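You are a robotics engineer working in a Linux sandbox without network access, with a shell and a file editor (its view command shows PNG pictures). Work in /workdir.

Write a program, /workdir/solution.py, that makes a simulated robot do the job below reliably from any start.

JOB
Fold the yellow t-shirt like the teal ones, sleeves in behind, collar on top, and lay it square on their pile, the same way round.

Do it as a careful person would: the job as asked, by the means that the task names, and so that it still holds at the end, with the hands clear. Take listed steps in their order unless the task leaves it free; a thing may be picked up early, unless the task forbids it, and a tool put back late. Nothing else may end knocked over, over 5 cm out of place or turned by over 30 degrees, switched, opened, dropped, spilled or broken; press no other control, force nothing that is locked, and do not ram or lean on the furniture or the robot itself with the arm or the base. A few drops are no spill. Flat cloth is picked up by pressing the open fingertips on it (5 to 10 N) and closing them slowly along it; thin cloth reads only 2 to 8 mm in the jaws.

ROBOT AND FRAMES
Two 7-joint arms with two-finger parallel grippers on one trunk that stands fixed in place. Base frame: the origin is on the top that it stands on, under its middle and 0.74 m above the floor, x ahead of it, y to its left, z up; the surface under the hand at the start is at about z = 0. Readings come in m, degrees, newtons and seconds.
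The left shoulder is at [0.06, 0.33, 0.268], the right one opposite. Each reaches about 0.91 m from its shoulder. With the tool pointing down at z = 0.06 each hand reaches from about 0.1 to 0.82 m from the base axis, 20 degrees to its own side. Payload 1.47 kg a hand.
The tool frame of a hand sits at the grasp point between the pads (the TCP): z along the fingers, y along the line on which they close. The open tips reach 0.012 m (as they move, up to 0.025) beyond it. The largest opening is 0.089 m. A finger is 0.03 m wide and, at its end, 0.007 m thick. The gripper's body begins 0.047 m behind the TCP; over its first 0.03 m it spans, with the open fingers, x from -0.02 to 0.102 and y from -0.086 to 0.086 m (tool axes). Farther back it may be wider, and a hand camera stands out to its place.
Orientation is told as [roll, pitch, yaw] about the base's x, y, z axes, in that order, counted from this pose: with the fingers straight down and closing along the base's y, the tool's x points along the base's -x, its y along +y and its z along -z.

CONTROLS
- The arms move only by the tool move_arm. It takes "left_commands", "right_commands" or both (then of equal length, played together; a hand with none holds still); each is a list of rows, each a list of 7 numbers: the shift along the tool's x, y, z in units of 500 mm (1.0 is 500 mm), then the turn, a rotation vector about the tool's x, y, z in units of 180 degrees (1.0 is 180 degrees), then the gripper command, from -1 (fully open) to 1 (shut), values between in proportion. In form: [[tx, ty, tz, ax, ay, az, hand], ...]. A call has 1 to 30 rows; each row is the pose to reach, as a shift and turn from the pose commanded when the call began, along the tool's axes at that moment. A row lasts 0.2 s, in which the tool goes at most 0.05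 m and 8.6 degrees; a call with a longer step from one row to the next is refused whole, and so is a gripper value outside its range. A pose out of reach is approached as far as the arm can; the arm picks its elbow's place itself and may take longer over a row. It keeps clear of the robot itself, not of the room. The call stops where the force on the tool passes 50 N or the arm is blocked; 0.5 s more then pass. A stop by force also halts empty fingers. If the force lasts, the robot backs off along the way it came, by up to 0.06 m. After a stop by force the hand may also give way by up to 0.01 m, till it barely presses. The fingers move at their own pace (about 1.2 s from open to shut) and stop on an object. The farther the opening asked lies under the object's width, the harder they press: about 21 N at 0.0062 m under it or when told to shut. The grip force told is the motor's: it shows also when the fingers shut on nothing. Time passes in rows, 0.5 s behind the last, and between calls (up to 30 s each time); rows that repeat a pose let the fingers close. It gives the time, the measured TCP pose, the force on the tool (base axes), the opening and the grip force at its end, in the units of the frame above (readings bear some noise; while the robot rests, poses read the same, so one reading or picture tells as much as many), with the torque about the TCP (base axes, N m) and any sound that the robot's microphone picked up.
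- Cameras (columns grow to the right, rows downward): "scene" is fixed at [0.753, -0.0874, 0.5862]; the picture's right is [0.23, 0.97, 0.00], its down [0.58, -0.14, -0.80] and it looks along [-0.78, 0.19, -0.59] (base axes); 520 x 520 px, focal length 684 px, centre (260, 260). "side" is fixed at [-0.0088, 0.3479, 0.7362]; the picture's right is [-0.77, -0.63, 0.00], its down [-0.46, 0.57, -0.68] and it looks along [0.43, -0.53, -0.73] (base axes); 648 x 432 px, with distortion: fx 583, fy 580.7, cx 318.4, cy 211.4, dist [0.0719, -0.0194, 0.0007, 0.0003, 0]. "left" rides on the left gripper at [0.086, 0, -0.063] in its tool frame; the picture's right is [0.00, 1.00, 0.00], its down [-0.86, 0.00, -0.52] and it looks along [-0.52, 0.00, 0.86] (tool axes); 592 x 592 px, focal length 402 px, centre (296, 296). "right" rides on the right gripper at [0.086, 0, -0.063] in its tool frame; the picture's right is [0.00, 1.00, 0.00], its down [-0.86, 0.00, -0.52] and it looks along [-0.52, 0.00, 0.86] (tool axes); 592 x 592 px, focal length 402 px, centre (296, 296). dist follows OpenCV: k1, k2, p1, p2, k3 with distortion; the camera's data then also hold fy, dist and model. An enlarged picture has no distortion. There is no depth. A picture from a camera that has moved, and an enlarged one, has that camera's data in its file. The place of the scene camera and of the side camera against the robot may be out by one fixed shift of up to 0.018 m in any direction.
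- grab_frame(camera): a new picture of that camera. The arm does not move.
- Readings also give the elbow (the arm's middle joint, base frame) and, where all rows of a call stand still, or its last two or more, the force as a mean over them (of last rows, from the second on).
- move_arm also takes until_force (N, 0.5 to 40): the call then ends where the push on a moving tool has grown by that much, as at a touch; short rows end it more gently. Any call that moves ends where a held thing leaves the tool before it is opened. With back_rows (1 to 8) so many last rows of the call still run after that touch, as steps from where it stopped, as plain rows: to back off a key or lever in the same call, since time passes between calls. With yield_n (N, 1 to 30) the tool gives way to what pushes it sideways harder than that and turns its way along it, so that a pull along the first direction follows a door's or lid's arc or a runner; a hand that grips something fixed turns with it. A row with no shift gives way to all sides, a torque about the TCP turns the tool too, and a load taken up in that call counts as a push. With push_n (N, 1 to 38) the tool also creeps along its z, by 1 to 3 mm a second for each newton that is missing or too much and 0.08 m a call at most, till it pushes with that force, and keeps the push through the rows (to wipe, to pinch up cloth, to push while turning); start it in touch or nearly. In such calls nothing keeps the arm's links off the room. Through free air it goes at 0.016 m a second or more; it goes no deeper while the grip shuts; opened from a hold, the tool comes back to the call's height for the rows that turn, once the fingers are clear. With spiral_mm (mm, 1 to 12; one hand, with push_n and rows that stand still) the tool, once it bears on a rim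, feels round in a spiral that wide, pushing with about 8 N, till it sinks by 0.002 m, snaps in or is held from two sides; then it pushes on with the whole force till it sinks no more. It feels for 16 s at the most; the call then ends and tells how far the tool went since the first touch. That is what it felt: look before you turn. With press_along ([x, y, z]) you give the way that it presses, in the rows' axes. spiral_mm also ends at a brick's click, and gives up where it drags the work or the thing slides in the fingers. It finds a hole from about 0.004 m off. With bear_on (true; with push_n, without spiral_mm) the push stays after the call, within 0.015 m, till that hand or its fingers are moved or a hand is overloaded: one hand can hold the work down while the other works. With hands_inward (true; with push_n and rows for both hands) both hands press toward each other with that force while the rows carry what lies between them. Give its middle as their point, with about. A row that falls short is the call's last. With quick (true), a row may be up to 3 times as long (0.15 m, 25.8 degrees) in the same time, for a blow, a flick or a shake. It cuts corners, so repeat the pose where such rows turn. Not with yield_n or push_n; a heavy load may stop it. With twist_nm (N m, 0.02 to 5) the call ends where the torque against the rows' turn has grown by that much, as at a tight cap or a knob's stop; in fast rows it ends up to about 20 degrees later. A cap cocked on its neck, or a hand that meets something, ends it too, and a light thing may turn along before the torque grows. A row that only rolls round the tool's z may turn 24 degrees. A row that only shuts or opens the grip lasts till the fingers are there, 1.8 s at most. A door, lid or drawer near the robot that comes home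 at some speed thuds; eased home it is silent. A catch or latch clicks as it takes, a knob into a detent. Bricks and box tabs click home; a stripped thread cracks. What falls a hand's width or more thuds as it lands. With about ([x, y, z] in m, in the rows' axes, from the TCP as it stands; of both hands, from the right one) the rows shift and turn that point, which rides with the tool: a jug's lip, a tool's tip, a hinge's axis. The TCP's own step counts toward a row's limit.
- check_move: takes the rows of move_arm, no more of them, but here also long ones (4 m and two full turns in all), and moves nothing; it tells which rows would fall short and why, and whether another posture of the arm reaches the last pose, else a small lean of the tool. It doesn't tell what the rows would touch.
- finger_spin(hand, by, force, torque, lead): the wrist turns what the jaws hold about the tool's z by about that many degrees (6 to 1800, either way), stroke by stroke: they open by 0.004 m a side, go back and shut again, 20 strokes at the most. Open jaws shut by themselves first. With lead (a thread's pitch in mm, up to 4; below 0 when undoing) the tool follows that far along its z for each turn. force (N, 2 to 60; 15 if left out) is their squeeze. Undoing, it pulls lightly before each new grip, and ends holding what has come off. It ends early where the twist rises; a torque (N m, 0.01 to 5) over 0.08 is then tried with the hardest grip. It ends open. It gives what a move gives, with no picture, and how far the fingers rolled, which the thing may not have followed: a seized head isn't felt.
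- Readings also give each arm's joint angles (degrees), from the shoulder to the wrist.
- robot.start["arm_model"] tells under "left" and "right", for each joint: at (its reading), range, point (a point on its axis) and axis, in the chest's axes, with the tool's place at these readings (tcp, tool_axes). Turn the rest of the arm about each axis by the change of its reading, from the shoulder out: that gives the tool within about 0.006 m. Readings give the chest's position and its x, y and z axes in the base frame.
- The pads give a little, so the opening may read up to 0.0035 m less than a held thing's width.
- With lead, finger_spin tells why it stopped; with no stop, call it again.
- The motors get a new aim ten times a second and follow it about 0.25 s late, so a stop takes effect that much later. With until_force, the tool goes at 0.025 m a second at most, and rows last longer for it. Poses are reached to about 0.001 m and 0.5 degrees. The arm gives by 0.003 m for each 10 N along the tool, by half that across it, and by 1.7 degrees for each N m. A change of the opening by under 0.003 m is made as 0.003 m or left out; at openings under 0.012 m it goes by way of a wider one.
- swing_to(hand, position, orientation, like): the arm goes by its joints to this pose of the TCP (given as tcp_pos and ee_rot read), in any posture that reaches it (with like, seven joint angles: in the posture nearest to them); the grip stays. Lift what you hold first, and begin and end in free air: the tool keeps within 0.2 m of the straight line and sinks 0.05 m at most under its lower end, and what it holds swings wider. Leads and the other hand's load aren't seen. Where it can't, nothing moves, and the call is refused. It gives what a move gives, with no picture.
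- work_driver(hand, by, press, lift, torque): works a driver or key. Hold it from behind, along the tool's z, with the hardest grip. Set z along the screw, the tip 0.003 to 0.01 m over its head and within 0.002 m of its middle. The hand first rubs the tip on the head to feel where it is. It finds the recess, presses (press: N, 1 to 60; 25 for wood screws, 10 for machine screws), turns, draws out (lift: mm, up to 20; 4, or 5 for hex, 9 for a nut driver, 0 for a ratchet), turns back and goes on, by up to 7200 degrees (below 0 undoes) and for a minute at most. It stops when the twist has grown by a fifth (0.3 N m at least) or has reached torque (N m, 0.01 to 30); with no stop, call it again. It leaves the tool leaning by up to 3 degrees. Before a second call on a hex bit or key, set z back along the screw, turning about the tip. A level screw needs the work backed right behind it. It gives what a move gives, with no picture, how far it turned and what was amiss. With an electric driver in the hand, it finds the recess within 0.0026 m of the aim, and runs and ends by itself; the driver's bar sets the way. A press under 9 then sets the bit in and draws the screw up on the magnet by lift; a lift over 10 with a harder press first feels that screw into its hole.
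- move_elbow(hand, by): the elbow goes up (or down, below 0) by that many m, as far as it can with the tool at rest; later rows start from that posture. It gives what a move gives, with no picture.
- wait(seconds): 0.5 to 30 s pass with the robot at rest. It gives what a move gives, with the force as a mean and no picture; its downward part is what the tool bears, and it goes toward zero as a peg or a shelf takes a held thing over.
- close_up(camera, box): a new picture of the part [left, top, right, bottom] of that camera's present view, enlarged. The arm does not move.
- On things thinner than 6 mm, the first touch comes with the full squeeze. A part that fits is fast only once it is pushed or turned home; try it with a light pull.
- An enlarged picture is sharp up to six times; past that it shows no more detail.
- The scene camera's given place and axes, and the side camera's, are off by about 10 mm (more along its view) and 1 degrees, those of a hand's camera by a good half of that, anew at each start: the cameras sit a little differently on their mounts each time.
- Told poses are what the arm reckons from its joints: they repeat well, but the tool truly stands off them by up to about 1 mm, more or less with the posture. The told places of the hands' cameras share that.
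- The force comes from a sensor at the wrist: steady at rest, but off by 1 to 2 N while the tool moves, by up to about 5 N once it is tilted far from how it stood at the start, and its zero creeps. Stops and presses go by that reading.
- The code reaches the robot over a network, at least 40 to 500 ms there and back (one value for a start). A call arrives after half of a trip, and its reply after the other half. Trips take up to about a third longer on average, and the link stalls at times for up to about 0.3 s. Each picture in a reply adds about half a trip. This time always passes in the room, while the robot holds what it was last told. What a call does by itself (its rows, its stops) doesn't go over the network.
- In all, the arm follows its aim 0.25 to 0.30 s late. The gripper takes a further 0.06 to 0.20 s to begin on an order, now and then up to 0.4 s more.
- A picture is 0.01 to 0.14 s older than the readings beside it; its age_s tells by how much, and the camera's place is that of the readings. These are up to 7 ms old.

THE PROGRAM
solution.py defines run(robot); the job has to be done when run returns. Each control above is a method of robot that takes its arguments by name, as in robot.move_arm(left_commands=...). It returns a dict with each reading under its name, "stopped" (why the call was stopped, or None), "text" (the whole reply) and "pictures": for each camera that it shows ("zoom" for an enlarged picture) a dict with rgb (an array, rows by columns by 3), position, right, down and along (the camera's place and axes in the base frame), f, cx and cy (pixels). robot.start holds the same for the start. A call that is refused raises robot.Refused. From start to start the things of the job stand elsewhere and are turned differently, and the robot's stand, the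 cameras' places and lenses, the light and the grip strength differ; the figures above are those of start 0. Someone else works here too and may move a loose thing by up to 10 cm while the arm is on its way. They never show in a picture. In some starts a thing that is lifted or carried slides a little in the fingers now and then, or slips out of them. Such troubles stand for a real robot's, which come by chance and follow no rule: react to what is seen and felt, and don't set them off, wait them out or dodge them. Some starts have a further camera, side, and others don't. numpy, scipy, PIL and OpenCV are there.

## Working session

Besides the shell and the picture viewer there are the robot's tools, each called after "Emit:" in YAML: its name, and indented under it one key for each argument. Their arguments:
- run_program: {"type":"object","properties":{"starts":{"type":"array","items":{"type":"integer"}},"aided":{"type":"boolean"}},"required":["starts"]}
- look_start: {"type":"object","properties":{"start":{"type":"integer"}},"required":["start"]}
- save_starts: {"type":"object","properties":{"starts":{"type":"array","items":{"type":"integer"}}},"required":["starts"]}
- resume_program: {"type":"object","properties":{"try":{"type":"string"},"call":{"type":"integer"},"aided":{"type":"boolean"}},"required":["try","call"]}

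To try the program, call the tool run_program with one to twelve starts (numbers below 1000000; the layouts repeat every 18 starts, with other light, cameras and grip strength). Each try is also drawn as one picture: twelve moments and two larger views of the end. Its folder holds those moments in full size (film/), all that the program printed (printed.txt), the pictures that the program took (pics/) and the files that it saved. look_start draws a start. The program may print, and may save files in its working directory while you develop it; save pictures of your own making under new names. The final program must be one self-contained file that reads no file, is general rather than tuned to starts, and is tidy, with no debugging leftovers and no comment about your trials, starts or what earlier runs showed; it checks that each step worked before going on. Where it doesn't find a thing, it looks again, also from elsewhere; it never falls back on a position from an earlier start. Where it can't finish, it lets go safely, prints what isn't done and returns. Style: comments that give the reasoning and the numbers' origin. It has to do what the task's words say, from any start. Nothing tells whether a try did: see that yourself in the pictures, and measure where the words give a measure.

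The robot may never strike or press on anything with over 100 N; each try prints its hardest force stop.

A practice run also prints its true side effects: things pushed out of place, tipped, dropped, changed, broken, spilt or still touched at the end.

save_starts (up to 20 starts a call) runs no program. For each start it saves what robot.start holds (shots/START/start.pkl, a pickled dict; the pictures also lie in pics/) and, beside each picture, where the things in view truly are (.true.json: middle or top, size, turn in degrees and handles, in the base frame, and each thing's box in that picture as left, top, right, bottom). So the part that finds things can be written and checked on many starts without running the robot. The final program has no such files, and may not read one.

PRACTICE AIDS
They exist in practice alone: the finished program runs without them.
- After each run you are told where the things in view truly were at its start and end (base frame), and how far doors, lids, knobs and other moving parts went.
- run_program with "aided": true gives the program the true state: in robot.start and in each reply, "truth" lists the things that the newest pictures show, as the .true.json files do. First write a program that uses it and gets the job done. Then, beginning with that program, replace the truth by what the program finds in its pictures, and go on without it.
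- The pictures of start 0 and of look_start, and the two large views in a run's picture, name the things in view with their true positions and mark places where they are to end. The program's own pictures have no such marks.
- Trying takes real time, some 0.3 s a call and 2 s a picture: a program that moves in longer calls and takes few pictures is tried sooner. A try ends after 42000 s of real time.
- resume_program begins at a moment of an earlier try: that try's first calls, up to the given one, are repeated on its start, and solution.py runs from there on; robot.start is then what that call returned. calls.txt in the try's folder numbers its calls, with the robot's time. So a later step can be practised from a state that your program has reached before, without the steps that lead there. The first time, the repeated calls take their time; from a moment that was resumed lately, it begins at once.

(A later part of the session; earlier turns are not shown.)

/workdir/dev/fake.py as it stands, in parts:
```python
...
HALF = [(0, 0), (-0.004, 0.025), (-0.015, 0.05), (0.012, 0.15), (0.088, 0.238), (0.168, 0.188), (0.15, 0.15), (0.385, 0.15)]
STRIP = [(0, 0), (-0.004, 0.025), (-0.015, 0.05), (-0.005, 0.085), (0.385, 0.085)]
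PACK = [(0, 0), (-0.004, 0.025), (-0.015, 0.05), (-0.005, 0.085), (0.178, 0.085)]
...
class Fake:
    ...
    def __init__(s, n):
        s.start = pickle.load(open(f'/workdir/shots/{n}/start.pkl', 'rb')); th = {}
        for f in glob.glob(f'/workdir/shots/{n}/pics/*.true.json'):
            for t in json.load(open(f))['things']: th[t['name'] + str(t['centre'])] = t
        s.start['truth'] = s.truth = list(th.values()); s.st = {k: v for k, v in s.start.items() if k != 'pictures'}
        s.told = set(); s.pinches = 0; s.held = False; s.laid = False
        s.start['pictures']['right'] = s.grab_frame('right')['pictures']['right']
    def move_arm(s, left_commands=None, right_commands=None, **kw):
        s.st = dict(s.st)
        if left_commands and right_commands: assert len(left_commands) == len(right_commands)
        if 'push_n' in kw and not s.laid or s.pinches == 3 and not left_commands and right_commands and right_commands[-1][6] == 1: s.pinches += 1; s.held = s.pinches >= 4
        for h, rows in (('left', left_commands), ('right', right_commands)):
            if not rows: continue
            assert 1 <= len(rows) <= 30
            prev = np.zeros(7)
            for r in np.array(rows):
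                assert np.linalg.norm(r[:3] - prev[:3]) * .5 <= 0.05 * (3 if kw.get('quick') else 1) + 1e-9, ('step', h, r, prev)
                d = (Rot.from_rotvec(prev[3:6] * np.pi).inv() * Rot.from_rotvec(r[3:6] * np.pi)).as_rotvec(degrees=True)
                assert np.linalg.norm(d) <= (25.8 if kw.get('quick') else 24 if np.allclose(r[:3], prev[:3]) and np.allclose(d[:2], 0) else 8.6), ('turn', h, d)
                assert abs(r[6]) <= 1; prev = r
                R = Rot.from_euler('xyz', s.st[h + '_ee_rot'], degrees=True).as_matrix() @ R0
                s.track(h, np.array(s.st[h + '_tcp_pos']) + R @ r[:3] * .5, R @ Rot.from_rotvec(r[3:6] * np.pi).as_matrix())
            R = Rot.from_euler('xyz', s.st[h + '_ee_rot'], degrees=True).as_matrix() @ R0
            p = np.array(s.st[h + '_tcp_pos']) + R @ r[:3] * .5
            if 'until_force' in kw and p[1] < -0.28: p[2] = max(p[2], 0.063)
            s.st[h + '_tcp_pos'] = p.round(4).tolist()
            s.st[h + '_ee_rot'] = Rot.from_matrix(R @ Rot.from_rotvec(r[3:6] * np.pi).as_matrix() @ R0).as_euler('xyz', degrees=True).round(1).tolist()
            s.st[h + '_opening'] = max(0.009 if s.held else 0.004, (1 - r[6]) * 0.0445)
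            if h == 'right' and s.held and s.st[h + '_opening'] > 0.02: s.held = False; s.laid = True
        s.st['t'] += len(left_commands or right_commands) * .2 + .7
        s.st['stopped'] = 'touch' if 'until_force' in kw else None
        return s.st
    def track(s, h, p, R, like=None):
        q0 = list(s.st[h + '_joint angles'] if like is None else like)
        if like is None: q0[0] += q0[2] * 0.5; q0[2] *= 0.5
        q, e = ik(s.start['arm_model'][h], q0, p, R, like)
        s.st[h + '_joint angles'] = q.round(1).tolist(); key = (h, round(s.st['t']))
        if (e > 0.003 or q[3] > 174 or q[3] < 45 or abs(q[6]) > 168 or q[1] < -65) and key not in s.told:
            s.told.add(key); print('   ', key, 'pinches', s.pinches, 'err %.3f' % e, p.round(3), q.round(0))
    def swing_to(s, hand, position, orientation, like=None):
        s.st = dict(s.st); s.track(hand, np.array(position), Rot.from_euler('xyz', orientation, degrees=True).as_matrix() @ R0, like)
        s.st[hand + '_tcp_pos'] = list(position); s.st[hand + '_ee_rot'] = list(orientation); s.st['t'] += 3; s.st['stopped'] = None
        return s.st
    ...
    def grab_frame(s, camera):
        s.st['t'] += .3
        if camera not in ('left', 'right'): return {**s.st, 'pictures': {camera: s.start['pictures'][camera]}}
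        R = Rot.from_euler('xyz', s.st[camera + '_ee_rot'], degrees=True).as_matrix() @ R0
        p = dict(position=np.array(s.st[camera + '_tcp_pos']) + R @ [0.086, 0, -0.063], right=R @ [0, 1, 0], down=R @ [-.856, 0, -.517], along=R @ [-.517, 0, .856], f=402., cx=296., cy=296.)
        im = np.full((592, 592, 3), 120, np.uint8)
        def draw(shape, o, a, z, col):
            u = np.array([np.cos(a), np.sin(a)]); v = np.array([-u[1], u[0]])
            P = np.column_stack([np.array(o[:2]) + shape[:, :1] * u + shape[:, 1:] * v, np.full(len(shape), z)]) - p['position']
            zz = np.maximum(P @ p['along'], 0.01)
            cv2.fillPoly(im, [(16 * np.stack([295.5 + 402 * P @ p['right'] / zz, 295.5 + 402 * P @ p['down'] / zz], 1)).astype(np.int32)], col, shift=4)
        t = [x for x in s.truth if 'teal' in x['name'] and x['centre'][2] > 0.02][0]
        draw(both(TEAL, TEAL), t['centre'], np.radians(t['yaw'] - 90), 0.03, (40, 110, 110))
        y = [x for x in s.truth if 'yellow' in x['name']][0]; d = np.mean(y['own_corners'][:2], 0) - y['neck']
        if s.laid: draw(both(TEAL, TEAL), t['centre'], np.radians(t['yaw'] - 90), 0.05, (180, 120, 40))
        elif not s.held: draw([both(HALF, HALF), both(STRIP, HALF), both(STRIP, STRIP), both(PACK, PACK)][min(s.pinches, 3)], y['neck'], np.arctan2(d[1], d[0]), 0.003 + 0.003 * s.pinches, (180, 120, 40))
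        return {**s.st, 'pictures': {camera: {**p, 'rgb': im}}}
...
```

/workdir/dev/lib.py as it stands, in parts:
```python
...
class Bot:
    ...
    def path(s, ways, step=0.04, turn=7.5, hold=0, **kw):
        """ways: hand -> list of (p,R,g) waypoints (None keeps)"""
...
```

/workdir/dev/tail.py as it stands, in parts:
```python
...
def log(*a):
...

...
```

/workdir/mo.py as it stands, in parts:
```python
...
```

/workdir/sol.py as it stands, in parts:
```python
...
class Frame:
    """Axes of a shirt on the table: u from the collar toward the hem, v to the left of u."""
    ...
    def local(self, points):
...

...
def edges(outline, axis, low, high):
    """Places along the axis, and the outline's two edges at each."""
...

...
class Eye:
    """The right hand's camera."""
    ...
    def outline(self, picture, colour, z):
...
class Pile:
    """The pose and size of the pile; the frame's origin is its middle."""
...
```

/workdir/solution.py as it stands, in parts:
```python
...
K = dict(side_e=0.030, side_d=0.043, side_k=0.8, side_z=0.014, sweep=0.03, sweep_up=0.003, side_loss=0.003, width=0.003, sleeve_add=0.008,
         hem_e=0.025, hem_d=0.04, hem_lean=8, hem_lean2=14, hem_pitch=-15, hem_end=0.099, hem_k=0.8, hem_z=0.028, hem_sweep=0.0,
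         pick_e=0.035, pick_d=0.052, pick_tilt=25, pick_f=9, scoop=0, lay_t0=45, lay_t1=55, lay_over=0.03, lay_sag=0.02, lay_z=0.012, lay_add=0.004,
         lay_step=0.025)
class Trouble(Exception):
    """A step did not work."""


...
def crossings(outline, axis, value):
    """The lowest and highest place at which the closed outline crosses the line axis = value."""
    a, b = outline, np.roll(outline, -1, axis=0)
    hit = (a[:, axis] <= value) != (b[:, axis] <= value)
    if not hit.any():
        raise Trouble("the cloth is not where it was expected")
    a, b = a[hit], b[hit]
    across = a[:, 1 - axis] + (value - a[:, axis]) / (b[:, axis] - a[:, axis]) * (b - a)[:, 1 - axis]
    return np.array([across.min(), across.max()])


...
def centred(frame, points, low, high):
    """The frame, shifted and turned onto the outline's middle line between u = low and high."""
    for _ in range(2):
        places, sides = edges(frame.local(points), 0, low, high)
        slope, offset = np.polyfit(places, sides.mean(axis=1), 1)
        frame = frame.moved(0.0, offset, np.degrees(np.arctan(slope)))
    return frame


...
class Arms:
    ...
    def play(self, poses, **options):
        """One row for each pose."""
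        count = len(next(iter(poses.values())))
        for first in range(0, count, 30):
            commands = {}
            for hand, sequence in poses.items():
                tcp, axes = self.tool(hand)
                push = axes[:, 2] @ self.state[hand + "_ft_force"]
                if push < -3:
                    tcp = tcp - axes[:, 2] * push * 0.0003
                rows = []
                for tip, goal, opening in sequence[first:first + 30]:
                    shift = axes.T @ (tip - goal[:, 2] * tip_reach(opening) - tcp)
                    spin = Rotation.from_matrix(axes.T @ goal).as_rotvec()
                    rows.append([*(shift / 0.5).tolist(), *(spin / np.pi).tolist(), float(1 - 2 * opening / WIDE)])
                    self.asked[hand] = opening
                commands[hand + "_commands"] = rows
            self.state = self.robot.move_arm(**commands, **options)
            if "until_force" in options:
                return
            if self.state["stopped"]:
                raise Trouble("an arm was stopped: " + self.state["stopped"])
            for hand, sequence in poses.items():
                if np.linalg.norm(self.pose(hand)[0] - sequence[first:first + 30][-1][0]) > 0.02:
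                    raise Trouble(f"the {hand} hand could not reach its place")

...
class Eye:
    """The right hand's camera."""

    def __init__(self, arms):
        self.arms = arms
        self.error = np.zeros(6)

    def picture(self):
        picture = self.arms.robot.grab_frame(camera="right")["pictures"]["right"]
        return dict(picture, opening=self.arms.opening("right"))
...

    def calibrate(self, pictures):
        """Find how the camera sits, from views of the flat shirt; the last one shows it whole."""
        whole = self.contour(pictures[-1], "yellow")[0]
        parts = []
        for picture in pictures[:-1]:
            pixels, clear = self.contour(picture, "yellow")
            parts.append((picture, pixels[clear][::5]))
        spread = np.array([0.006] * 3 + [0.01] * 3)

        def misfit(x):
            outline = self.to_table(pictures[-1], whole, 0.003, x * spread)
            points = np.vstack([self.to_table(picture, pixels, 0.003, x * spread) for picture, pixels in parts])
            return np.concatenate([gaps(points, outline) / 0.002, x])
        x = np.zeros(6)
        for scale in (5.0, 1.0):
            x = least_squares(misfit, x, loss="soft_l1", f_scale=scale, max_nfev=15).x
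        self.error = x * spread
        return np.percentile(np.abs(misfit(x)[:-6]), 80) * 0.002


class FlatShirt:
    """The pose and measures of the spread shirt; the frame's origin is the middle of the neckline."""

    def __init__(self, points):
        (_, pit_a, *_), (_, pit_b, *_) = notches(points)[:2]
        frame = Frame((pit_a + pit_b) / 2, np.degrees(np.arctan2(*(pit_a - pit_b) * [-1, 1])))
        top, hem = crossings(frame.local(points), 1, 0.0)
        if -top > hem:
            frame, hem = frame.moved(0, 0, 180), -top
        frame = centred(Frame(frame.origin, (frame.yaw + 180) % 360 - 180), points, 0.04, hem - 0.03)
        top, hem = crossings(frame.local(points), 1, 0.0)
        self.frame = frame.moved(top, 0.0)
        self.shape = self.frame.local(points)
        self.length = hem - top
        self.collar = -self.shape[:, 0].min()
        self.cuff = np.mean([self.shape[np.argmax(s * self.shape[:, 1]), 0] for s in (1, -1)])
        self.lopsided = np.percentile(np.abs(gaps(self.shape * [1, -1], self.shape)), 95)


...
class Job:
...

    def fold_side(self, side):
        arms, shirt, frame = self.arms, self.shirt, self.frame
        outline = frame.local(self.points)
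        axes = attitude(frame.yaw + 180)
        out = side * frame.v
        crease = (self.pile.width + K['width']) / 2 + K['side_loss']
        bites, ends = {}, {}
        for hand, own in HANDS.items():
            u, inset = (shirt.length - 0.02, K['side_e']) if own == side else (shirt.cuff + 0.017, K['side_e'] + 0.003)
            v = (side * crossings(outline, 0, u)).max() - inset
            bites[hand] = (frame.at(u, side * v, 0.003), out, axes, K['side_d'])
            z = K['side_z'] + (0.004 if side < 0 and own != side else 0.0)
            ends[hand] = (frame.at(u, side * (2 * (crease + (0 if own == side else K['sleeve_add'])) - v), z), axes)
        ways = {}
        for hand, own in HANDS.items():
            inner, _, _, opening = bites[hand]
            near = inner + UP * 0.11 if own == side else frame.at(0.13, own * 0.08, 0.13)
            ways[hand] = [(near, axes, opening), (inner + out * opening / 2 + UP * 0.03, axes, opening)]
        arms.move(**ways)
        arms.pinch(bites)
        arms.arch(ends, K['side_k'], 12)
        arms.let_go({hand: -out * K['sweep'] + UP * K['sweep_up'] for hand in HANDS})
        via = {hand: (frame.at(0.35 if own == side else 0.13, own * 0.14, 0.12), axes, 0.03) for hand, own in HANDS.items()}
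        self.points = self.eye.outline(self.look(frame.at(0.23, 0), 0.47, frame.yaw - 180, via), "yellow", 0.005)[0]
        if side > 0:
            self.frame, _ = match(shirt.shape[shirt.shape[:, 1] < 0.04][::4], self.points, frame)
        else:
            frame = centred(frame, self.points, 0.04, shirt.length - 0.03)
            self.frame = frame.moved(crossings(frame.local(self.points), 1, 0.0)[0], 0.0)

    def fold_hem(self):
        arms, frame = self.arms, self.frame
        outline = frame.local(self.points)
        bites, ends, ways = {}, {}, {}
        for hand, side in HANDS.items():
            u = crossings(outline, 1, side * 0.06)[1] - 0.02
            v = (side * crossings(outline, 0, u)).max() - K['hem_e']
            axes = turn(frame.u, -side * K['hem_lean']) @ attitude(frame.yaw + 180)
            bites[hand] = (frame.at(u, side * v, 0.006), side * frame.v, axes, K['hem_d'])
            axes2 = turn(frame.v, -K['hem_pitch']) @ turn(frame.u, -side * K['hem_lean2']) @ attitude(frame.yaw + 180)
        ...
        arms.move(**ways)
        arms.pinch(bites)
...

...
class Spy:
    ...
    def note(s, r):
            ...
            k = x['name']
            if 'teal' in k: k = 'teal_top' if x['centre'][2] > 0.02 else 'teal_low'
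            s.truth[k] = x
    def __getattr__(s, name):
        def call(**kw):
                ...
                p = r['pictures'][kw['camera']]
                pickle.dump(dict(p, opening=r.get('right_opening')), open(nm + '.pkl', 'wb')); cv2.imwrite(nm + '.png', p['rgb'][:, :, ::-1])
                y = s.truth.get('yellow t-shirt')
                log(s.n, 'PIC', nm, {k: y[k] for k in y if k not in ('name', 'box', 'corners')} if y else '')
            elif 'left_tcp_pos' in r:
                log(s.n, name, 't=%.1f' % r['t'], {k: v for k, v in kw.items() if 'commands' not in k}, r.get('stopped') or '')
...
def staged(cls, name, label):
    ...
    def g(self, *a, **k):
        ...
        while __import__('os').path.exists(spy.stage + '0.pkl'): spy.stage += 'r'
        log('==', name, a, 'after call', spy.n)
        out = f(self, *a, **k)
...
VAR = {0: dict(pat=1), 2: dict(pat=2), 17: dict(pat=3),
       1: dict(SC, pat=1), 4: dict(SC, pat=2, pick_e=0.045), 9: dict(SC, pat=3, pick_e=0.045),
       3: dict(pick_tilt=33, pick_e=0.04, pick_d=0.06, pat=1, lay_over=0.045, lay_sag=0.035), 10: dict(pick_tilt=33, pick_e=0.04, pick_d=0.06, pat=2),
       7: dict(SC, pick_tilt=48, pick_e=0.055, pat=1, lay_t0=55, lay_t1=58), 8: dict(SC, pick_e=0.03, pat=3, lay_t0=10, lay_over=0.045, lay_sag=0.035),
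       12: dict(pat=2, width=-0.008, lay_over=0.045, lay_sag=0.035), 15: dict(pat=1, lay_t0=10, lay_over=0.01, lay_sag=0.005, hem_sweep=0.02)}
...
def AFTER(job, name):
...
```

View /workdir/view/a.png

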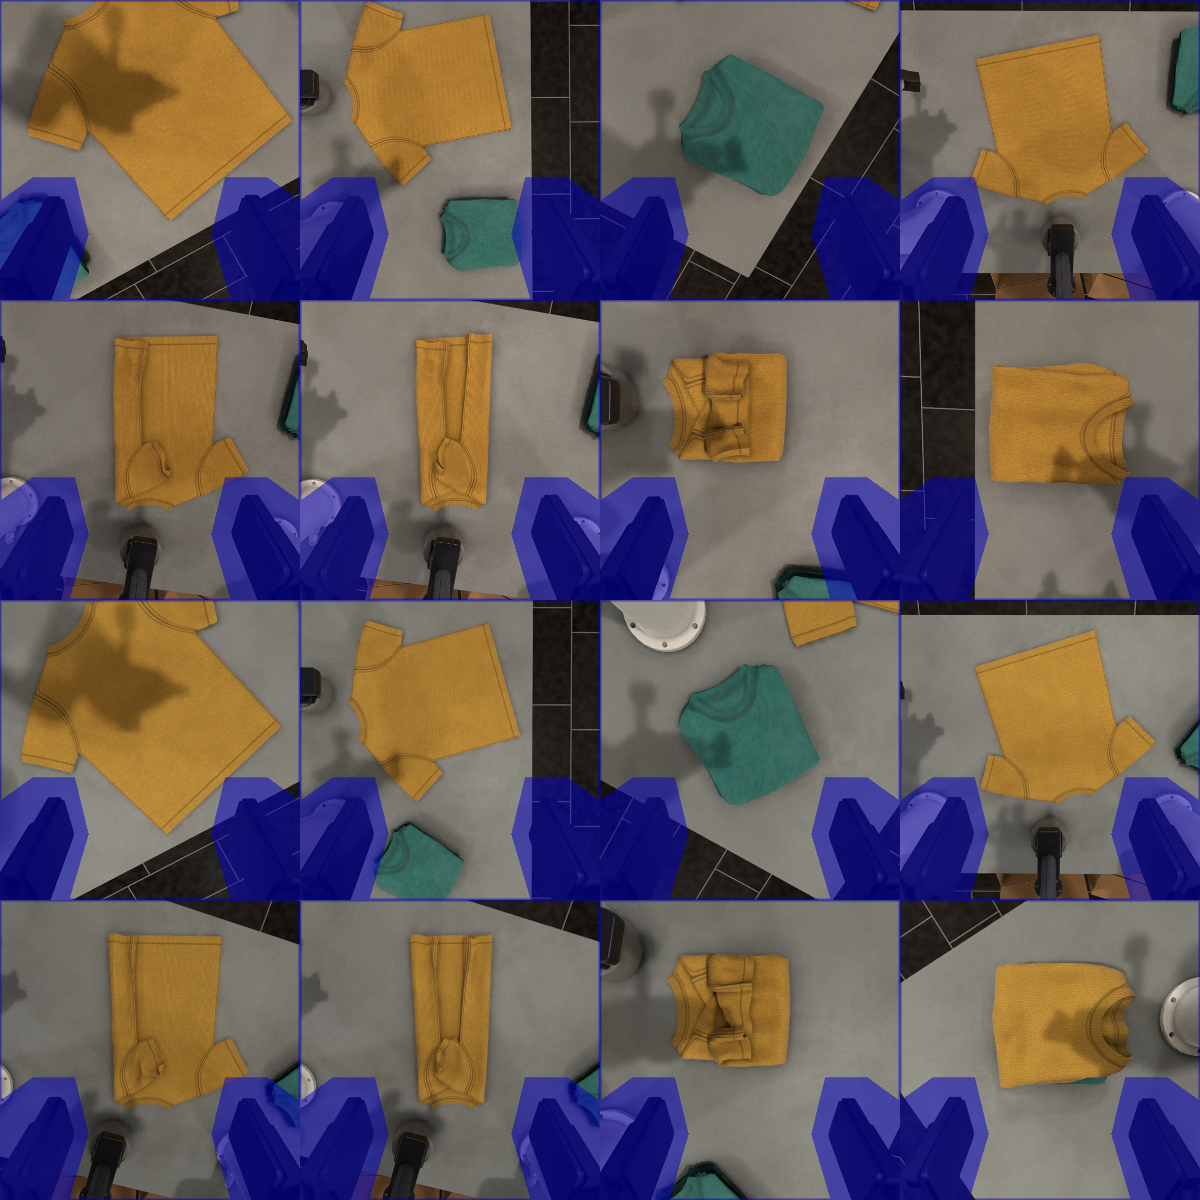

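```bash
cd /workdir; cat > /tmp/chk2.py <<'E'
import sys,glob,pickle,json,os; sys.path.insert(0,'/workdir')
from sol import *
np.set_printoptions(precision=4,suppress=True,linewidth=200)
def truth(n):
    th={}
    for f in glob.glob(f'shots/{n%18}/pics/*.true.json'):
        for t in json.load(open(f))['things']: th[t['name']+('T' if t['centre'][2]>0.02 else '')]=t
    return th
for n in range(18):
    print(n,[(t['name'],t['centre'],t['size']) for t in truth(n).values() if 'shirt' not in t['name']])
import re
for d in sorted(glob.glob('runs/00[56]_start*'),key=lambda d:(d[:8],int(d.split('start')[1]))):
    n=int(d.split('start')[1]); e=Eye(None); th=truth(n)
    L=open(d+'/log.txt').read()
    e.error=np.array(re.search(r'^shirt.*\[(.*)\]',L,re.M).group(1).split(),float)
    def P(nm): return dict(pickle.load(open(f'{d}/{nm}.pkl','rb')),opening=0.089)
    p=P('c0'); v=p['rgb'].max(2); s=f"{d[5:]:12s} finger {np.percentile(v[500:580,40:100],[50,95])} med {np.median(v)} "
    fr=re.findall(r'^frame \[(.*)\] (\S+)',L,re.M); fr=[Frame(np.array(a.split(),float),float(b)) for a,b in fr]
    for nm,f in zip(('b+0','b-0'),fr):
        o=f.local(e.outline(P(nm),'yellow',0.005)[0]); sd=1 if nm=='b+0' else -1
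        s+=f" {nm} {(sd*o[o[:,0]<.22,1]).max():.3f} {(sd*o[o[:,0]>.22,1]).max():.3f}"
    for nm,z,yaw in (('c0',0.012,fr[1].yaw),('h0',0.055,th['folded teal t-shirtT']['yaw']-90)):
        if not os.path.exists(f'{d}/{nm}.pkl'): continue
        q=Pile(e.outline(P(nm),'yellow',z)[0]); s+=f" | {nm} dyaw {(q.frame.yaw-yaw+180)%360-180:5.1f} {q.length:.3f}x{q.width:.3f} notch {np.array(q.notch[2:]).round(3)}"
    print(s)
E
python3 /tmp/chk2.py; python3 mo.py view/a.png 4 330 shots/5/pics/*scene.png shots/5/pics/*right.png shots/14/pics/*scene.png shots/14/pics/*left.png
```

```text
0 []
1 []
2 []
3 []
4 []
5 []
6 []
7 []
8 []
9 []
10 []
11 []
12 []
13 [('shelf pin box', [0.39, 0.505, 0.009], [0.062, 0.04, 0.018])]
14 []
15 [('shelf pin box', [0.39, 0.505, 0.009], [0.062, 0.04, 0.018])]
16 [('shelf pin box', [0.44, 0.505, 0.009], [0.062, 0.04, 0.018])]
17 []
005_start0   finger [25. 31.] med 127.0  b+0 0.077 0.084 b-0 0.079 0.086 | c0 dyaw  -1.6 0.198x0.161 notch [-0.001  0.013] | h0 dyaw   2.1 0.207x0.154 notch [0.002 0.017]
005_start1   finger [ 21. 104.] med 104.0  b+0 0.078 0.085 b-0 0.080 0.084 | c0 dyaw  -1.3 0.196x0.164 notch [-0.     0.013] | h0 dyaw   4.5 0.192x0.146 notch [0.002 0.013]Traceback (most recent call last):
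  File "/tmp/chk2.py", line 17, in <module>
    p=P('c0'); v=p['rgb'].max(2); s=f"{d[5:]:12s} finger {np.percentile(v[500:580,40:100],[50,95])} med {np.median(v)} "
  File "/tmp/chk2.py", line 16, in P
    def P(nm): return dict(pickle.load(open(f'{d}/{nm}.pkl','rb')),opening=0.089)
                                       ~~~~^^^^^^^^^^^^^^^^^^^^^^
FileNotFoundError: [Errno 2] No such file or directory: 'runs/005_start2/c0.pkl'
```

View /workdir/view/a.png

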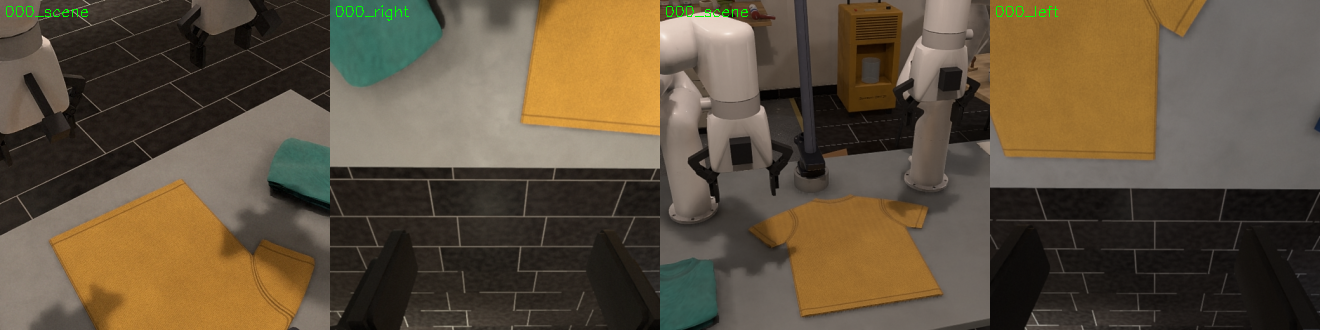

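```bash
cd /workdir; sed -i "s/^for n in range(18):/for n in range(0):/; s/^    L=open(d+'\/log.txt').read()/    if not os.path.exists(d+'\/c0.pkl'): continue\n    L=open(d+'\/log.txt').read()/" /tmp/chk2.py; python3 /tmp/chk2.py; python3 mo.py view/a.png 6 220 $(for n in 0 1 2 3 4 5 6 7 8 9 10 11 12 13 14 15 16 17; do echo shots/$n/pics/000_left.png; done)
```

```text
005_start0   finger [25. 31.] med 127.0  b+0 0.077 0.084 b-0 0.079 0.086 | c0 dyaw  -1.6 0.198x0.161 notch [-0.001  0.013] | h0 dyaw   2.1 0.207x0.154 notch [0.002 0.017]
005_start1   finger [ 21. 104.] med 104.0  b+0 0.078 0.085 b-0 0.080 0.084 | c0 dyaw  -1.3 0.196x0.164 notch [-0.     0.013] | h0 dyaw   4.5 0.192x0.146 notch [0.002 0.013]
005_start3   finger [20. 25.] med 107.0  b+0 0.077 0.079 b-0 0.078 0.083 | c0 dyaw   0.4 0.186x0.162 notch [0.    0.012] | h0 dyaw  82.8 0.178x0.178 notch [0.004 0.005]
005_start6   finger [ 26. 118.] med 122.0  b+0 0.078 0.082 b-0 0.079 0.084 | c0 dyaw  -0.7 0.196x0.167 notch [-0.001  0.013] | h0 dyaw   0.2 0.205x0.150 notch [0.002 0.003]
005_start7   finger [18.  33.1] med 107.0  b+0 0.077 0.083 b-0 0.079 0.085 | c0 dyaw  -0.6 0.192x0.159 notch [0.    0.011] | h0 dyaw   2.5 0.196x0.155 notch [0.    0.013]
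005_start8   finger [24. 99.] med 115.0  b+0 0.078 0.090 b-0 0.080 0.085 | c0 dyaw  -1.9 0.192x0.165 notch [0.001 0.013] | h0 dyaw  10.6 0.205x0.155 notch [0.003 0.009]
005_start9   finger [26. 30.] med 137.0  b+0 0.077 0.084 b-0 0.080 0.084 | c0 dyaw   0.2 0.188x0.160 notch [0.    0.012] | h0 dyaw  -1.7 0.199x0.156 notch [-0.001  0.007]
005_start11  finger [27. 33.] med 138.0  b+0 0.075 0.082 b-0 0.078 0.083 | c0 dyaw   1.1 0.205x0.160 notch [-0.001  0.012]
005_start15  finger [28. 38.] med 122.0  b+0 0.079 0.089 b-0 0.079 0.083 | c0 dyaw  -2.1 0.211x0.159 notch [-0.001  0.012] | h0 dyaw   1.6 0.215x0.150 notch [0.002 0.013]
005_start17  finger [ 21. 108.] med 108.0  b+0 0.078 0.084 b-0 0.079 0.085 | c0 dyaw  -1.6 0.192x0.166 notch [0.001 0.012] | h0 dyaw  84.4 0.173x0.182 notch [0.002 0.003]
006_start0   finger [23. 28.] med 127.0  b+0 0.081 0.077 b-0 0.079 0.080 | c0 dyaw   0.4 0.187x0.160 notch [-0.001  0.012] | h0 dyaw  -2.7 0.194x0.158 notch [0.    0.009]
006_start1   finger [ 22. 113.] med 111.0  b+0 0.082 0.089 b-0 0.083 0.087 | c0 dyaw   1.0 0.195x0.169 notch [-0.001  0.011] | h0 dyaw   4.6 0.206x0.162 notch [-0.    0.01]
006_start2   finger [28. 34.] med 145.0  b+0 0.083 0.085 b-0 0.084 0.084 | c0 dyaw  -0.4 0.196x0.170 notch [-0.     0.012] | h0 dyaw   2.0 0.203x0.164 notch [-0.001  0.004]
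006_start3   finger [17. 19.] med 104.0  b+0 0.079 0.084 b-0 0.086 0.087 | c0 dyaw  -3.6 0.200x0.178 notch [-0.001  0.011] | h0 dyaw   3.2 0.193x0.170 notch [-0.001  0.01 ]
006_start4   finger [23. 27.] med 116.0  b+0 0.078 0.078 b-0 0.081 0.082 | c0 dyaw  -0.1 0.192x0.163 notch [0.001 0.01 ] | h0 dyaw -92.7 0.164x0.184 notch [0.001 0.002]
006_start7   finger [22. 64.] med 129.0  b+0 0.083 0.086 b-0 0.082 0.086 | c0 dyaw  -4.3 0.196x0.168 notch [0.    0.012] | h0 dyaw  -0.8 0.192x0.156 notch [-0.001  0.012]
006_start8   finger [25. 82.] med 123.0  b+0 0.081 0.084 b-0 0.082 0.085 | c0 dyaw  -0.4 0.192x0.167 notch [-0.001  0.012] | h0 dyaw  -1.1 0.194x0.162 notch [0.003 0.008]
006_start9   finger [27. 31.] med 143.0  b+0 0.080 0.083 b-0 0.080 0.081 | c0 dyaw  -1.9 0.189x0.161 notch [-0.002  0.012] | h0 dyaw   1.8 0.193x0.154 notch [-0.     0.007]
006_start10  finger [24. 28.] med 121.0  b+0 0.084 0.088 b-0 0.083 0.085 | c0 dyaw  -3.2 0.190x0.166 notch [0.    0.011] | h0 dyaw   1.6 0.194x0.154 notch [0.001 0.01 ]
006_start12  finger [19. 22.] med 99.0  b+0 0.080 0.080 b-0 0.080 0.081 | c0 dyaw  -0.1 0.188x0.159 notch [0.    0.013] | h0 dyaw  -1.5 0.201x0.157 notch [0.    0.005]
006_start15  finger [25. 28.] med 124.0  b+0 0.082 0.086 b-0 0.083 0.085 | c0 dyaw  -4.1 0.197x0.167 notch [-0.001  0.011] | h0 dyaw  -1.9 0.202x0.157 notch [0.001 0.013]
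006_start17  finger [ 21. 113.] med 110.0  b+0 0.079 0.079 b-0 0.084 0.083 | c0 dyaw  -0.6 0.194x0.166 notch [0.001 0.013] | h0 dyaw   1.4 0.201x0.159 notch [0.001 0.011]
```

View /workdir/view/a.png

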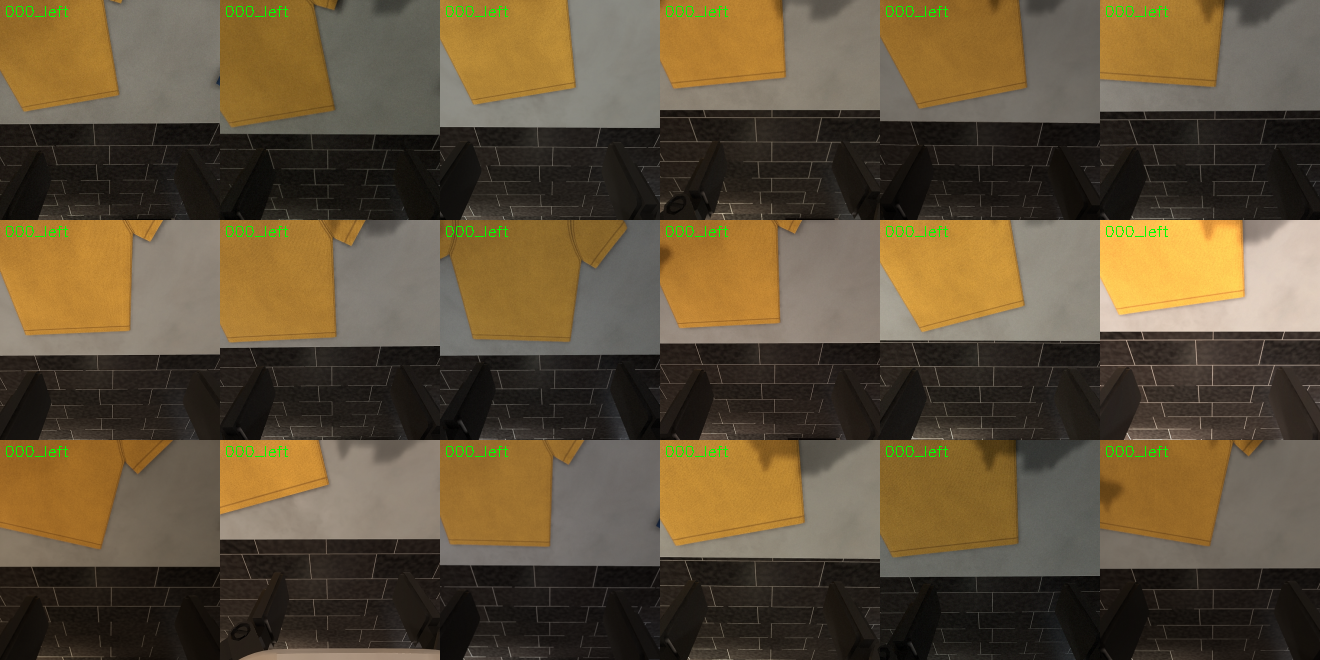

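```bash
cd /workdir; cat > /tmp/chk3.py <<'E'
import sys,glob,pickle,json,os,re; sys.path.insert(0,'/workdir')
from sol import *
np.set_printoptions(precision=3,suppress=True,linewidth=200)
def truth(n):
    th={}
    for f in glob.glob(f'shots/{n%18}/pics/*.true.json'):
        for t in json.load(open(f))['things']: th[t['name']+('T' if t['centre'][2]>0.02 else '')]=t
    return th
for d in sorted(glob.glob('runs/006_start*'),key=lambda d:(d[:8],int(d.split('start')[1]))):
    n=int(d.split('start')[1]); e=Eye(None); th=truth(n); L=open(d+'/log.txt').read()
    e.error=np.array(re.search(r'^shirt.*\[(.*)\]',L,re.M).group(1).split(),float)
    def P(nm): return dict(pickle.load(open(f'{d}/{nm}.pkl','rb')),opening=0.089)
    t=th['folded teal t-shirtT']; f=Frame(t['centre'],t['yaw']-90); s=f'{n:2d} pat'+re.search(r"'pat': (\d)",L).group(1)
    for nm,col,z in (('a2','teal',0.03),('hr0','yellow',0.053)):
        o=f.local(e.outline(P(nm),col,z)[0]); w=np.diff(edges(o,0,-0.06,0.07)[1])[:,0]
        s+=f' | {nm} box {o.min(0)} {o.max(0)} size {np.ptp(o,axis=0)} w {w[[0,7,14]]}'
    print(s)
E
python3 /tmp/chk3.py; RES=0.0009 COLS=4 python3 stages.py 006 hr0; PILE=1 RES=0.0009 COLS=4 OUT=view/b.png python3 stages.py 006 a2 0,1,2,3
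```

```text
 0 pat1 | a2 box [-0.096 -0.083] [0.092 0.086] size [0.188 0.169] w [0.168 0.163 0.16 ] | hr0 box [-0.106 -0.086] [0.096 0.084] size [0.201 0.169] w [0.161 0.159 0.159]
 1 pat1 | a2 box [-0.091 -0.084] [0.097 0.085] size [0.188 0.17 ] w [0.167 0.165 0.161] | hr0 box [-0.103 -0.089] [0.098 0.086] size [0.202 0.175] w [0.151 0.167 0.167]
 2 pat2 | a2 box [-0.093 -0.084] [0.096 0.085] size [0.188 0.169] w [0.167 0.164 0.161] | hr0 box [-0.106 -0.084] [0.095 0.091] size [0.201 0.176] w [0.168 0.174 0.165]
 3 pat1 | a2 box [-0.093 -0.086] [0.096 0.084] size [0.189 0.17 ] w [0.169 0.166 0.162] | hr0 box [-0.102 -0.095] [0.095 0.082] size [0.197 0.177] w [0.163 0.174 0.169]
 4 pat2 | a2 box [-0.094 -0.084] [0.095 0.085] size [0.188 0.169] w [0.168 0.164 0.16 ] | hr0 box [-0.102 -0.081] [0.091 0.091] size [0.194 0.172] w [0.145 0.159 0.164]
 7 pat1 | a2 box [-0.093 -0.083] [0.095 0.086] size [0.188 0.169] w [0.168 0.165 0.161] | hr0 box [-0.118 -0.084] [0.076 0.078] size [0.194 0.161] w [0.157 0.159 0.113]
 8 pat3 | a2 box [-0.091 -0.082] [0.096 0.087] size [0.188 0.169] w [0.167 0.164 0.161] | hr0 box [-0.076 -0.089] [0.123 0.083] size [0.199 0.173] w [0.145 0.162 0.164]
 9 pat3 | a2 box [-0.093 -0.082] [0.093 0.085] size [0.187 0.167] w [0.166 0.163 0.159] | hr0 box [-0.096 -0.083] [0.105 0.106] size [0.202 0.189] w [0.154 0.166 0.167]
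10 pat2 | a2 box [-0.094 -0.084] [0.095 0.085] size [0.189 0.169] w [0.168 0.164 0.16 ] | hr0 box [-0.104 -0.088] [0.09  0.083] size [0.194 0.171] w [0.15  0.163 0.168]
12 pat2 | a2 box [-0.094 -0.083] [0.095 0.088] size [0.189 0.171] w [0.17  0.166 0.163] | hr0 box [-0.11  -0.077] [0.092 0.095] size [0.202 0.172] w [0.153 0.167 0.164]
15 pat1 | a2 box [-0.092 -0.084] [0.097 0.086] size [0.189 0.17 ] w [0.167 0.164 0.161] | hr0 box [-0.101 -0.081] [0.103 0.082] size [0.204 0.163] w [0.156 0.16  0.157]
17 pat3 | a2 box [-0.092 -0.084] [0.095 0.085] size [0.188 0.169] w [0.168 0.164 0.16 ] | hr0 box [-0.1   -0.083] [0.112 0.105] size [0.213 0.188] w [0.152 0.167 0.173]
```

View /workdir/view/a.png

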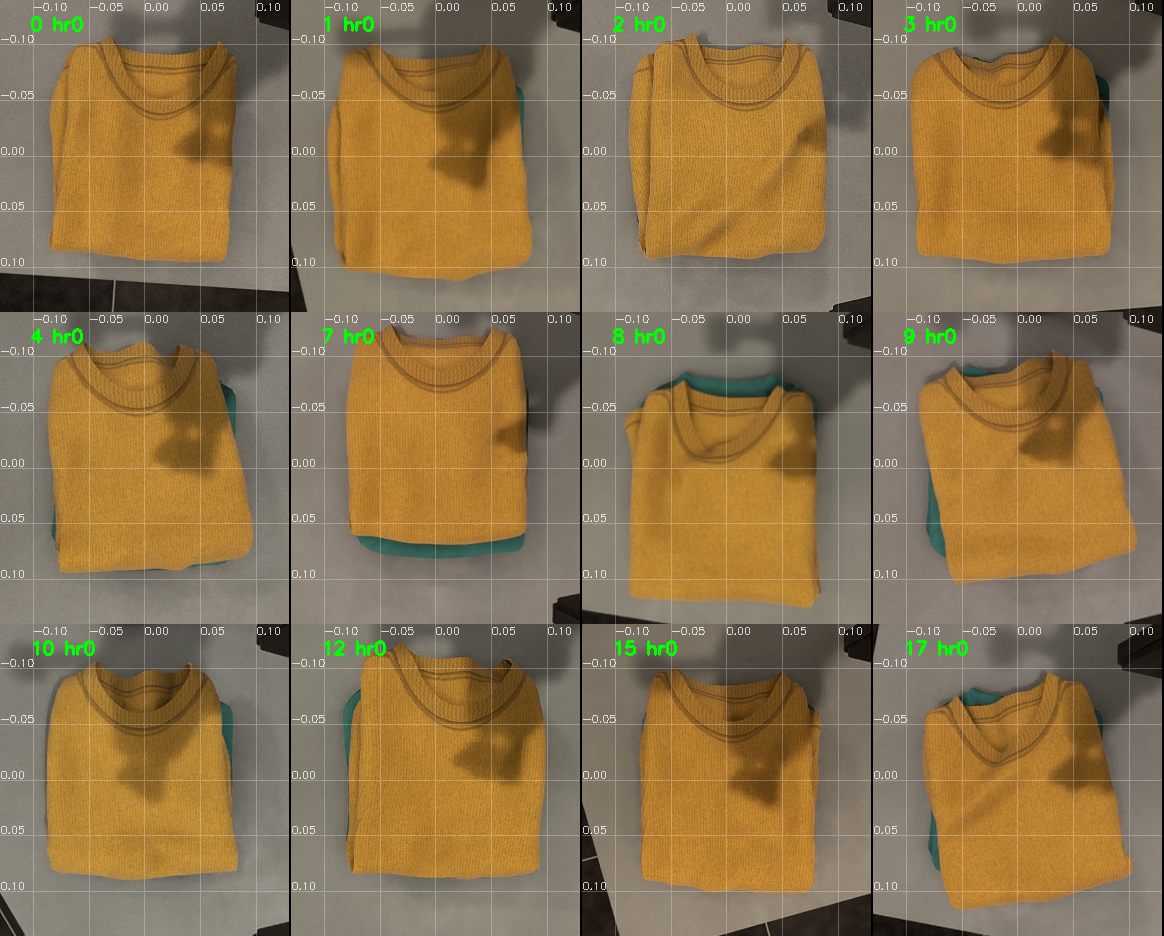

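```bash
cd /workdir; cp sol.py dev/sol_006.py; cat > sol.py <<'E'
"""Folds the spread yellow t-shirt and lays it on the pile of teal ones.

The shirt lies on its front, collar toward the robot. Both hands fold each side with its sleeve
onto the back, and then the hem up over the sleeves. The right hand lifts this packet by the last
fold, turns it half round and lays it down on its other face, so that the collar comes on top.
All places and sizes are measured with the right hand's camera, and measured anew after each step.

Lengths are in metres, angles in degrees, forces in newtons.
"""
from collections import namedtuple
from contextlib import suppress

import cv2
import numpy as np
from scipy.optimize import least_squares
from scipy.spatial import cKDTree
from scipy.spatial.transform import Rotation

# The robot's given figures.
HANDS = {"left": 1, "right": -1}            # the side of y on which each arm stands
SHOULDER = np.array([0.06, -0.33])          # the right one, seen from above
FINGERS_DOWN = np.diag([-1.0, 1.0, -1.0])   # the tool's axes at roll = pitch = yaw = 0
WIDE = 0.089                                # the largest opening
CAMERA = np.array([0.086, 0.0, -0.063])     # a hand's camera in its tool's frame
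CAMERA_TILT = 31.0                          # of its view against the fingers: asin(0.52)

UP = np.array([0.0, 0.0, 1.0])
AJAR = 0.03         # an opening that frees the cloth without spreading it
TRIES = 3           # for each step
TOLERANCE = 0.025   # the job's limit on the folded size and on the edges

# The heights over their support at which outlines are seen: half the cloth's thickness there.
FLAT, STRIP, PACKET = 0.003, 0.005, 0.012
# The inner fingertip is set this far in from the packet's fold: enough to gather all its layers.
PACKET_BITE = 0.035
# Views from these places together cover the table within the arms' reach.
LOOKOUTS = [(0.35, -0.15), (0.35, 0.1), (0.3, -0.55), (0.48, -0.35)]

Pose = namedtuple("Pose", "tip axes opening")           # tip: the point between the fingertips
Seen = namedtuple("Seen", "picture points clear")       # clear: which points are the cloth's own edge


class Trouble(Exception):
    """A step did not work."""


class Slipped(Trouble):
    """The cloth has left the fingers."""


# ---------------------------------------------------------------- geometry

def attitude(yaw, pitch=0.0, roll=0.0):
    """The tool's axes for angles as the robot tells them."""
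    return Rotation.from_euler("xyz", [roll, pitch, yaw], degrees=True).as_matrix() @ FINGERS_DOWN


def turn(axis, degrees):
    return Rotation.from_rotvec(np.radians(degrees) * axis).as_matrix()


def wrapped(angle, highest=180.0):
    """The same direction, as an angle in the full turn that ends at highest."""
    return highest - (highest - angle) % 360


def heading(yaw):
    """The yaw within the right wrist's range, which runs from about 40 down to -320."""
    return wrapped(yaw, 40.0)


def tip_reach(opening):
    """How far the tips stand out beyond the TCP: they swing on an arc, from 0.012 open to 0.025 shut."""
    return np.interp(opening, [0.02, 0.035, 0.05, 0.07, WIDE], [0.025, 0.0243, 0.0228, 0.0185, 0.012])


class Frame:
    """Axes of a shirt on the table: u away from the collar, v to the left of u."""

    def __init__(self, origin, yaw):
        self.origin, self.yaw = np.asarray(origin, float)[:2], wrapped(yaw)
        c, s = np.cos(np.radians(yaw)), np.sin(np.radians(yaw))
        self.u, self.v = np.array([c, s, 0.0]), np.array([-s, c, 0.0])
        self.axes = np.array([[c, s], [-s, c]])

    def local(self, points):
        return (points - self.origin) @ self.axes.T

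    def world(self, points):
        return points @ self.axes + self.origin

    def at(self, u, v, z=0.0):
        return np.array([*self.world(np.array([u, v])), z])

    def moved(self, u, v, yaw=0.0):
        return Frame(self.at(u, v), self.yaw + yaw)


def crossings(outline, axis, value):
    """The lowest and highest place at which the closed outline crosses the line axis = value."""
    a, b = outline, np.roll(outline, -1, axis=0)
    hit = (a[:, axis] <= value) != (b[:, axis] <= value)
    if not hit.any():
        raise Trouble("the cloth has not the shape that it should have")
    a, b = a[hit], b[hit]
    across = a[:, 1 - axis] + (value - a[:, axis]) / (b - a)[:, axis] * (b - a)[:, 1 - axis]
    return np.array([across.min(), across.max()])


def edges(outline, axis, low, high):
    """Fifteen places along the axis, and the outline's two edges at each."""
    places = np.linspace(low, high, 15)
    return places, np.array([crossings(outline, axis, place) for place in places])


def centred(frame, points, low, high):
    """The frame, shifted and turned onto the outline's middle line between u = low and high."""
    for _ in range(2):
        places, sides = edges(frame.local(points), 0, low, high)
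        slope, offset = np.polyfit(places, sides.mean(axis=1), 1)
        frame = frame.moved(0.0, offset, np.degrees(np.arctan(slope)))
    return frame


def hollows(outline):
    """The deepest point of each hollow of the outline, the deepest hollow first."""
    hull = np.sort(cv2.convexHull(np.round(outline * 1e4).astype(np.int32), returnPoints=False)[:, 0])
    found = []
    for i, j in zip(hull, [*hull[1:], hull[0] + len(outline)]):
        arc = outline[np.arange(i, j + 1) % len(outline)]
        chord = arc[-1] - arc[0]
        depths = np.abs((arc - arc[0]) @ [chord[1], -chord[0]]) / max(np.linalg.norm(chord), 1e-9)
        found.append((depths.max(), arc[depths.argmax()]))
    return [point for _, point in sorted(found, key=lambda hollow: -hollow[0])]


def depth(points, outline):
    """How far inside the closed outline each point lies; below zero outside."""
    polygon = outline[::3].astype(np.float32)
    return np.array([cv2.pointPolygonTest(polygon, (float(x), float(y)), True) for x, y in points])


def gaps(points, outline):
    """Signed distances from the outline that vary smoothly close to it, as a fit needs them."""
    along = np.roll(outline, -3, axis=0) - np.roll(outline, 3, axis=0)
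    normal = along[:, ::-1] * [1, -1] / np.maximum(np.linalg.norm(along, axis=1, keepdims=True), 1e-9)
    distance, i = cKDTree(outline).query(points)
    signed = np.sum((points - outline[i]) * normal[i], axis=1)
    return np.where(distance < 0.003, signed, np.sign(signed) * distance)


def roughness(misfits):
    """The mean gap, with no stray piece of edge counting for more than 2 cm."""
    return np.minimum(np.abs(misfits), 0.02).mean()


def refit(frame, misfit):
    """The frame in which the gaps misfit(frame) are least: close to the given one or, where that
    fits badly, anywhere that a thing moved by 10 cm may have come to."""
    def settle(start):
        def placed(x):
            return start.moved(x[0], x[1], 300 * x[2])  # 300 degrees a metre: a lever of 0.19 m
        x = np.zeros(3)
        for scale in (0.02, 0.003):
            x = least_squares(lambda x: misfit(placed(x)), x, loss="cauchy", f_scale=scale,
                              x_scale=0.01, max_nfev=25).x
        return placed(x)

    def cost(candidate):
        return roughness(misfit(candidate))

    best = settle(frame)
    if cost(best) > 0.003:
        shifts = np.linspace(-0.12, 0.12, 9)
        guesses = [frame.moved(u, v, yaw) for u in shifts for v in shifts for yaw in range(-30, 31, 10)]
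        best = min([best, *map(settle, sorted(guesses, key=cost)[:5])], key=cost)
    return best


class FlatShirt:
    """The pose and measures of the spread shirt; the frame's origin is the middle of the neckline."""

    def __init__(self, points):
        # The two deepest hollows are the armpits, which lie nearer to the neck than to the hem.
        a, b = hollows(points)[:2]
        frame = Frame((a + b) / 2, np.degrees(np.arctan2(b[0] - a[0], a[1] - b[1])))
        neck, hem = crossings(frame.local(points), 1, 0.0)
        if -neck > hem:
            frame, hem = frame.moved(0.0, 0.0, 180), -neck
        frame = centred(frame, points, 0.04, hem - 0.03)
        neck, hem = crossings(frame.local(points), 1, 0.0)
        self.frame = frame.moved(neck, 0.0)
        self.length = hem - neck
        shape = self.frame.local(points)
        self.collar = -shape[:, 0].min()    # how far the collar's ends stand out beyond the neckline
        self.lopsided = np.percentile(np.abs(gaps(shape * [1, -1], shape)), 95)


class Folded:
    """The pose and size of a folded shirt; the frame's origin is its middle."""

    def __init__(self, points, yaw=None):
        """yaw: roughly how it is turned, where that is known."""
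        middle, size, angle = cv2.minAreaRect(points.astype(np.float32))
        reach = 0.35 * min(size)    # the edges are straight this far from the middle

        def fitness(frame):
            if yaw is not None:
                return -abs(wrapped(frame.yaw - yaw))
            # The collar is at the end that the neckline hollows out, and rather on the long axis.
            shape = frame.local(points)
            end = edges(shape, 1, -reach, reach)[1][:, 0]
            neckline = end[6:9].mean() - (end[:4].min() + end[-4:].min()) / 2
            return neckline + 0.1 * (np.ptp(shape[:, 0]) - np.ptp(shape[:, 1]))

        frame = max((Frame(middle, angle + 90 * k) for k in range(4)), key=fitness)
        frame = centred(frame, points, -reach, reach)
        along = frame.local(points)[:, 0]
        self.frame = frame.moved((along.min() + along.max()) / 2, 0.0)
        self.shape = self.frame.local(points)
        self.length, self.width = np.ptp(self.shape, axis=0)
        self.filled = cv2.contourArea(self.shape.astype(np.float32)) / (self.length * self.width)

    def outline(self):
        return self.frame.world(self.shape)

    def resembles(self, other, tolerance):
        """Whether it has the other's size and is square; round corners and the neckline cost a tenth."""
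        return max(abs(self.length - other.length), abs(self.width - other.width)) < tolerance and self.filled > 0.78

    def offset(self, other):
        """How far the worst of its four edges lies from that of the other."""
        if abs(wrapped(self.frame.yaw - other.frame.yaw)) > 45:
            return np.inf
        shape = other.frame.local(self.outline())
        return np.abs([shape.min(axis=0) - other.shape.min(axis=0), shape.max(axis=0) - other.shape.max(axis=0)]).max()


# ---------------------------------------------------------------- moving

class Arms:
    """Moves the hands through poses of their fingertips."""

    def __init__(self, robot):
        self.robot, self.state = robot, robot.start
        self.asked = {hand: WIDE for hand in HANDS}

    def opening(self, hand):
        return self.state[hand + "_opening"]

    def yaw(self, hand):
        return self.state[hand + "_ee_rot"][2]

    def tool(self, hand):
        roll, pitch, yaw = self.state[hand + "_ee_rot"]
        return np.array(self.state[hand + "_tcp_pos"]), attitude(yaw, pitch, roll)

    def pose(self, hand):
        tcp, axes = self.tool(hand)
        return Pose(tcp + axes[:, 2] * tip_reach(self.asked[hand]), axes, self.asked[hand])

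    def rows(self, hand, poses):
        """The rows of move_arm that lead through the poses."""
        tcp, axes = self.tool(hand)
        # Rows count from the commanded pose, and a pressing arm has given way by 0.3 mm a newton.
        push = -axes[:, 2] @ self.state[hand + "_ft_force"]
        if push > 3:
            tcp = tcp + axes[:, 2] * push * 0.0003
        rows = []
        for tip, goal, opening in poses:
            shift = axes.T @ (tip - goal[:, 2] * tip_reach(opening) - tcp)
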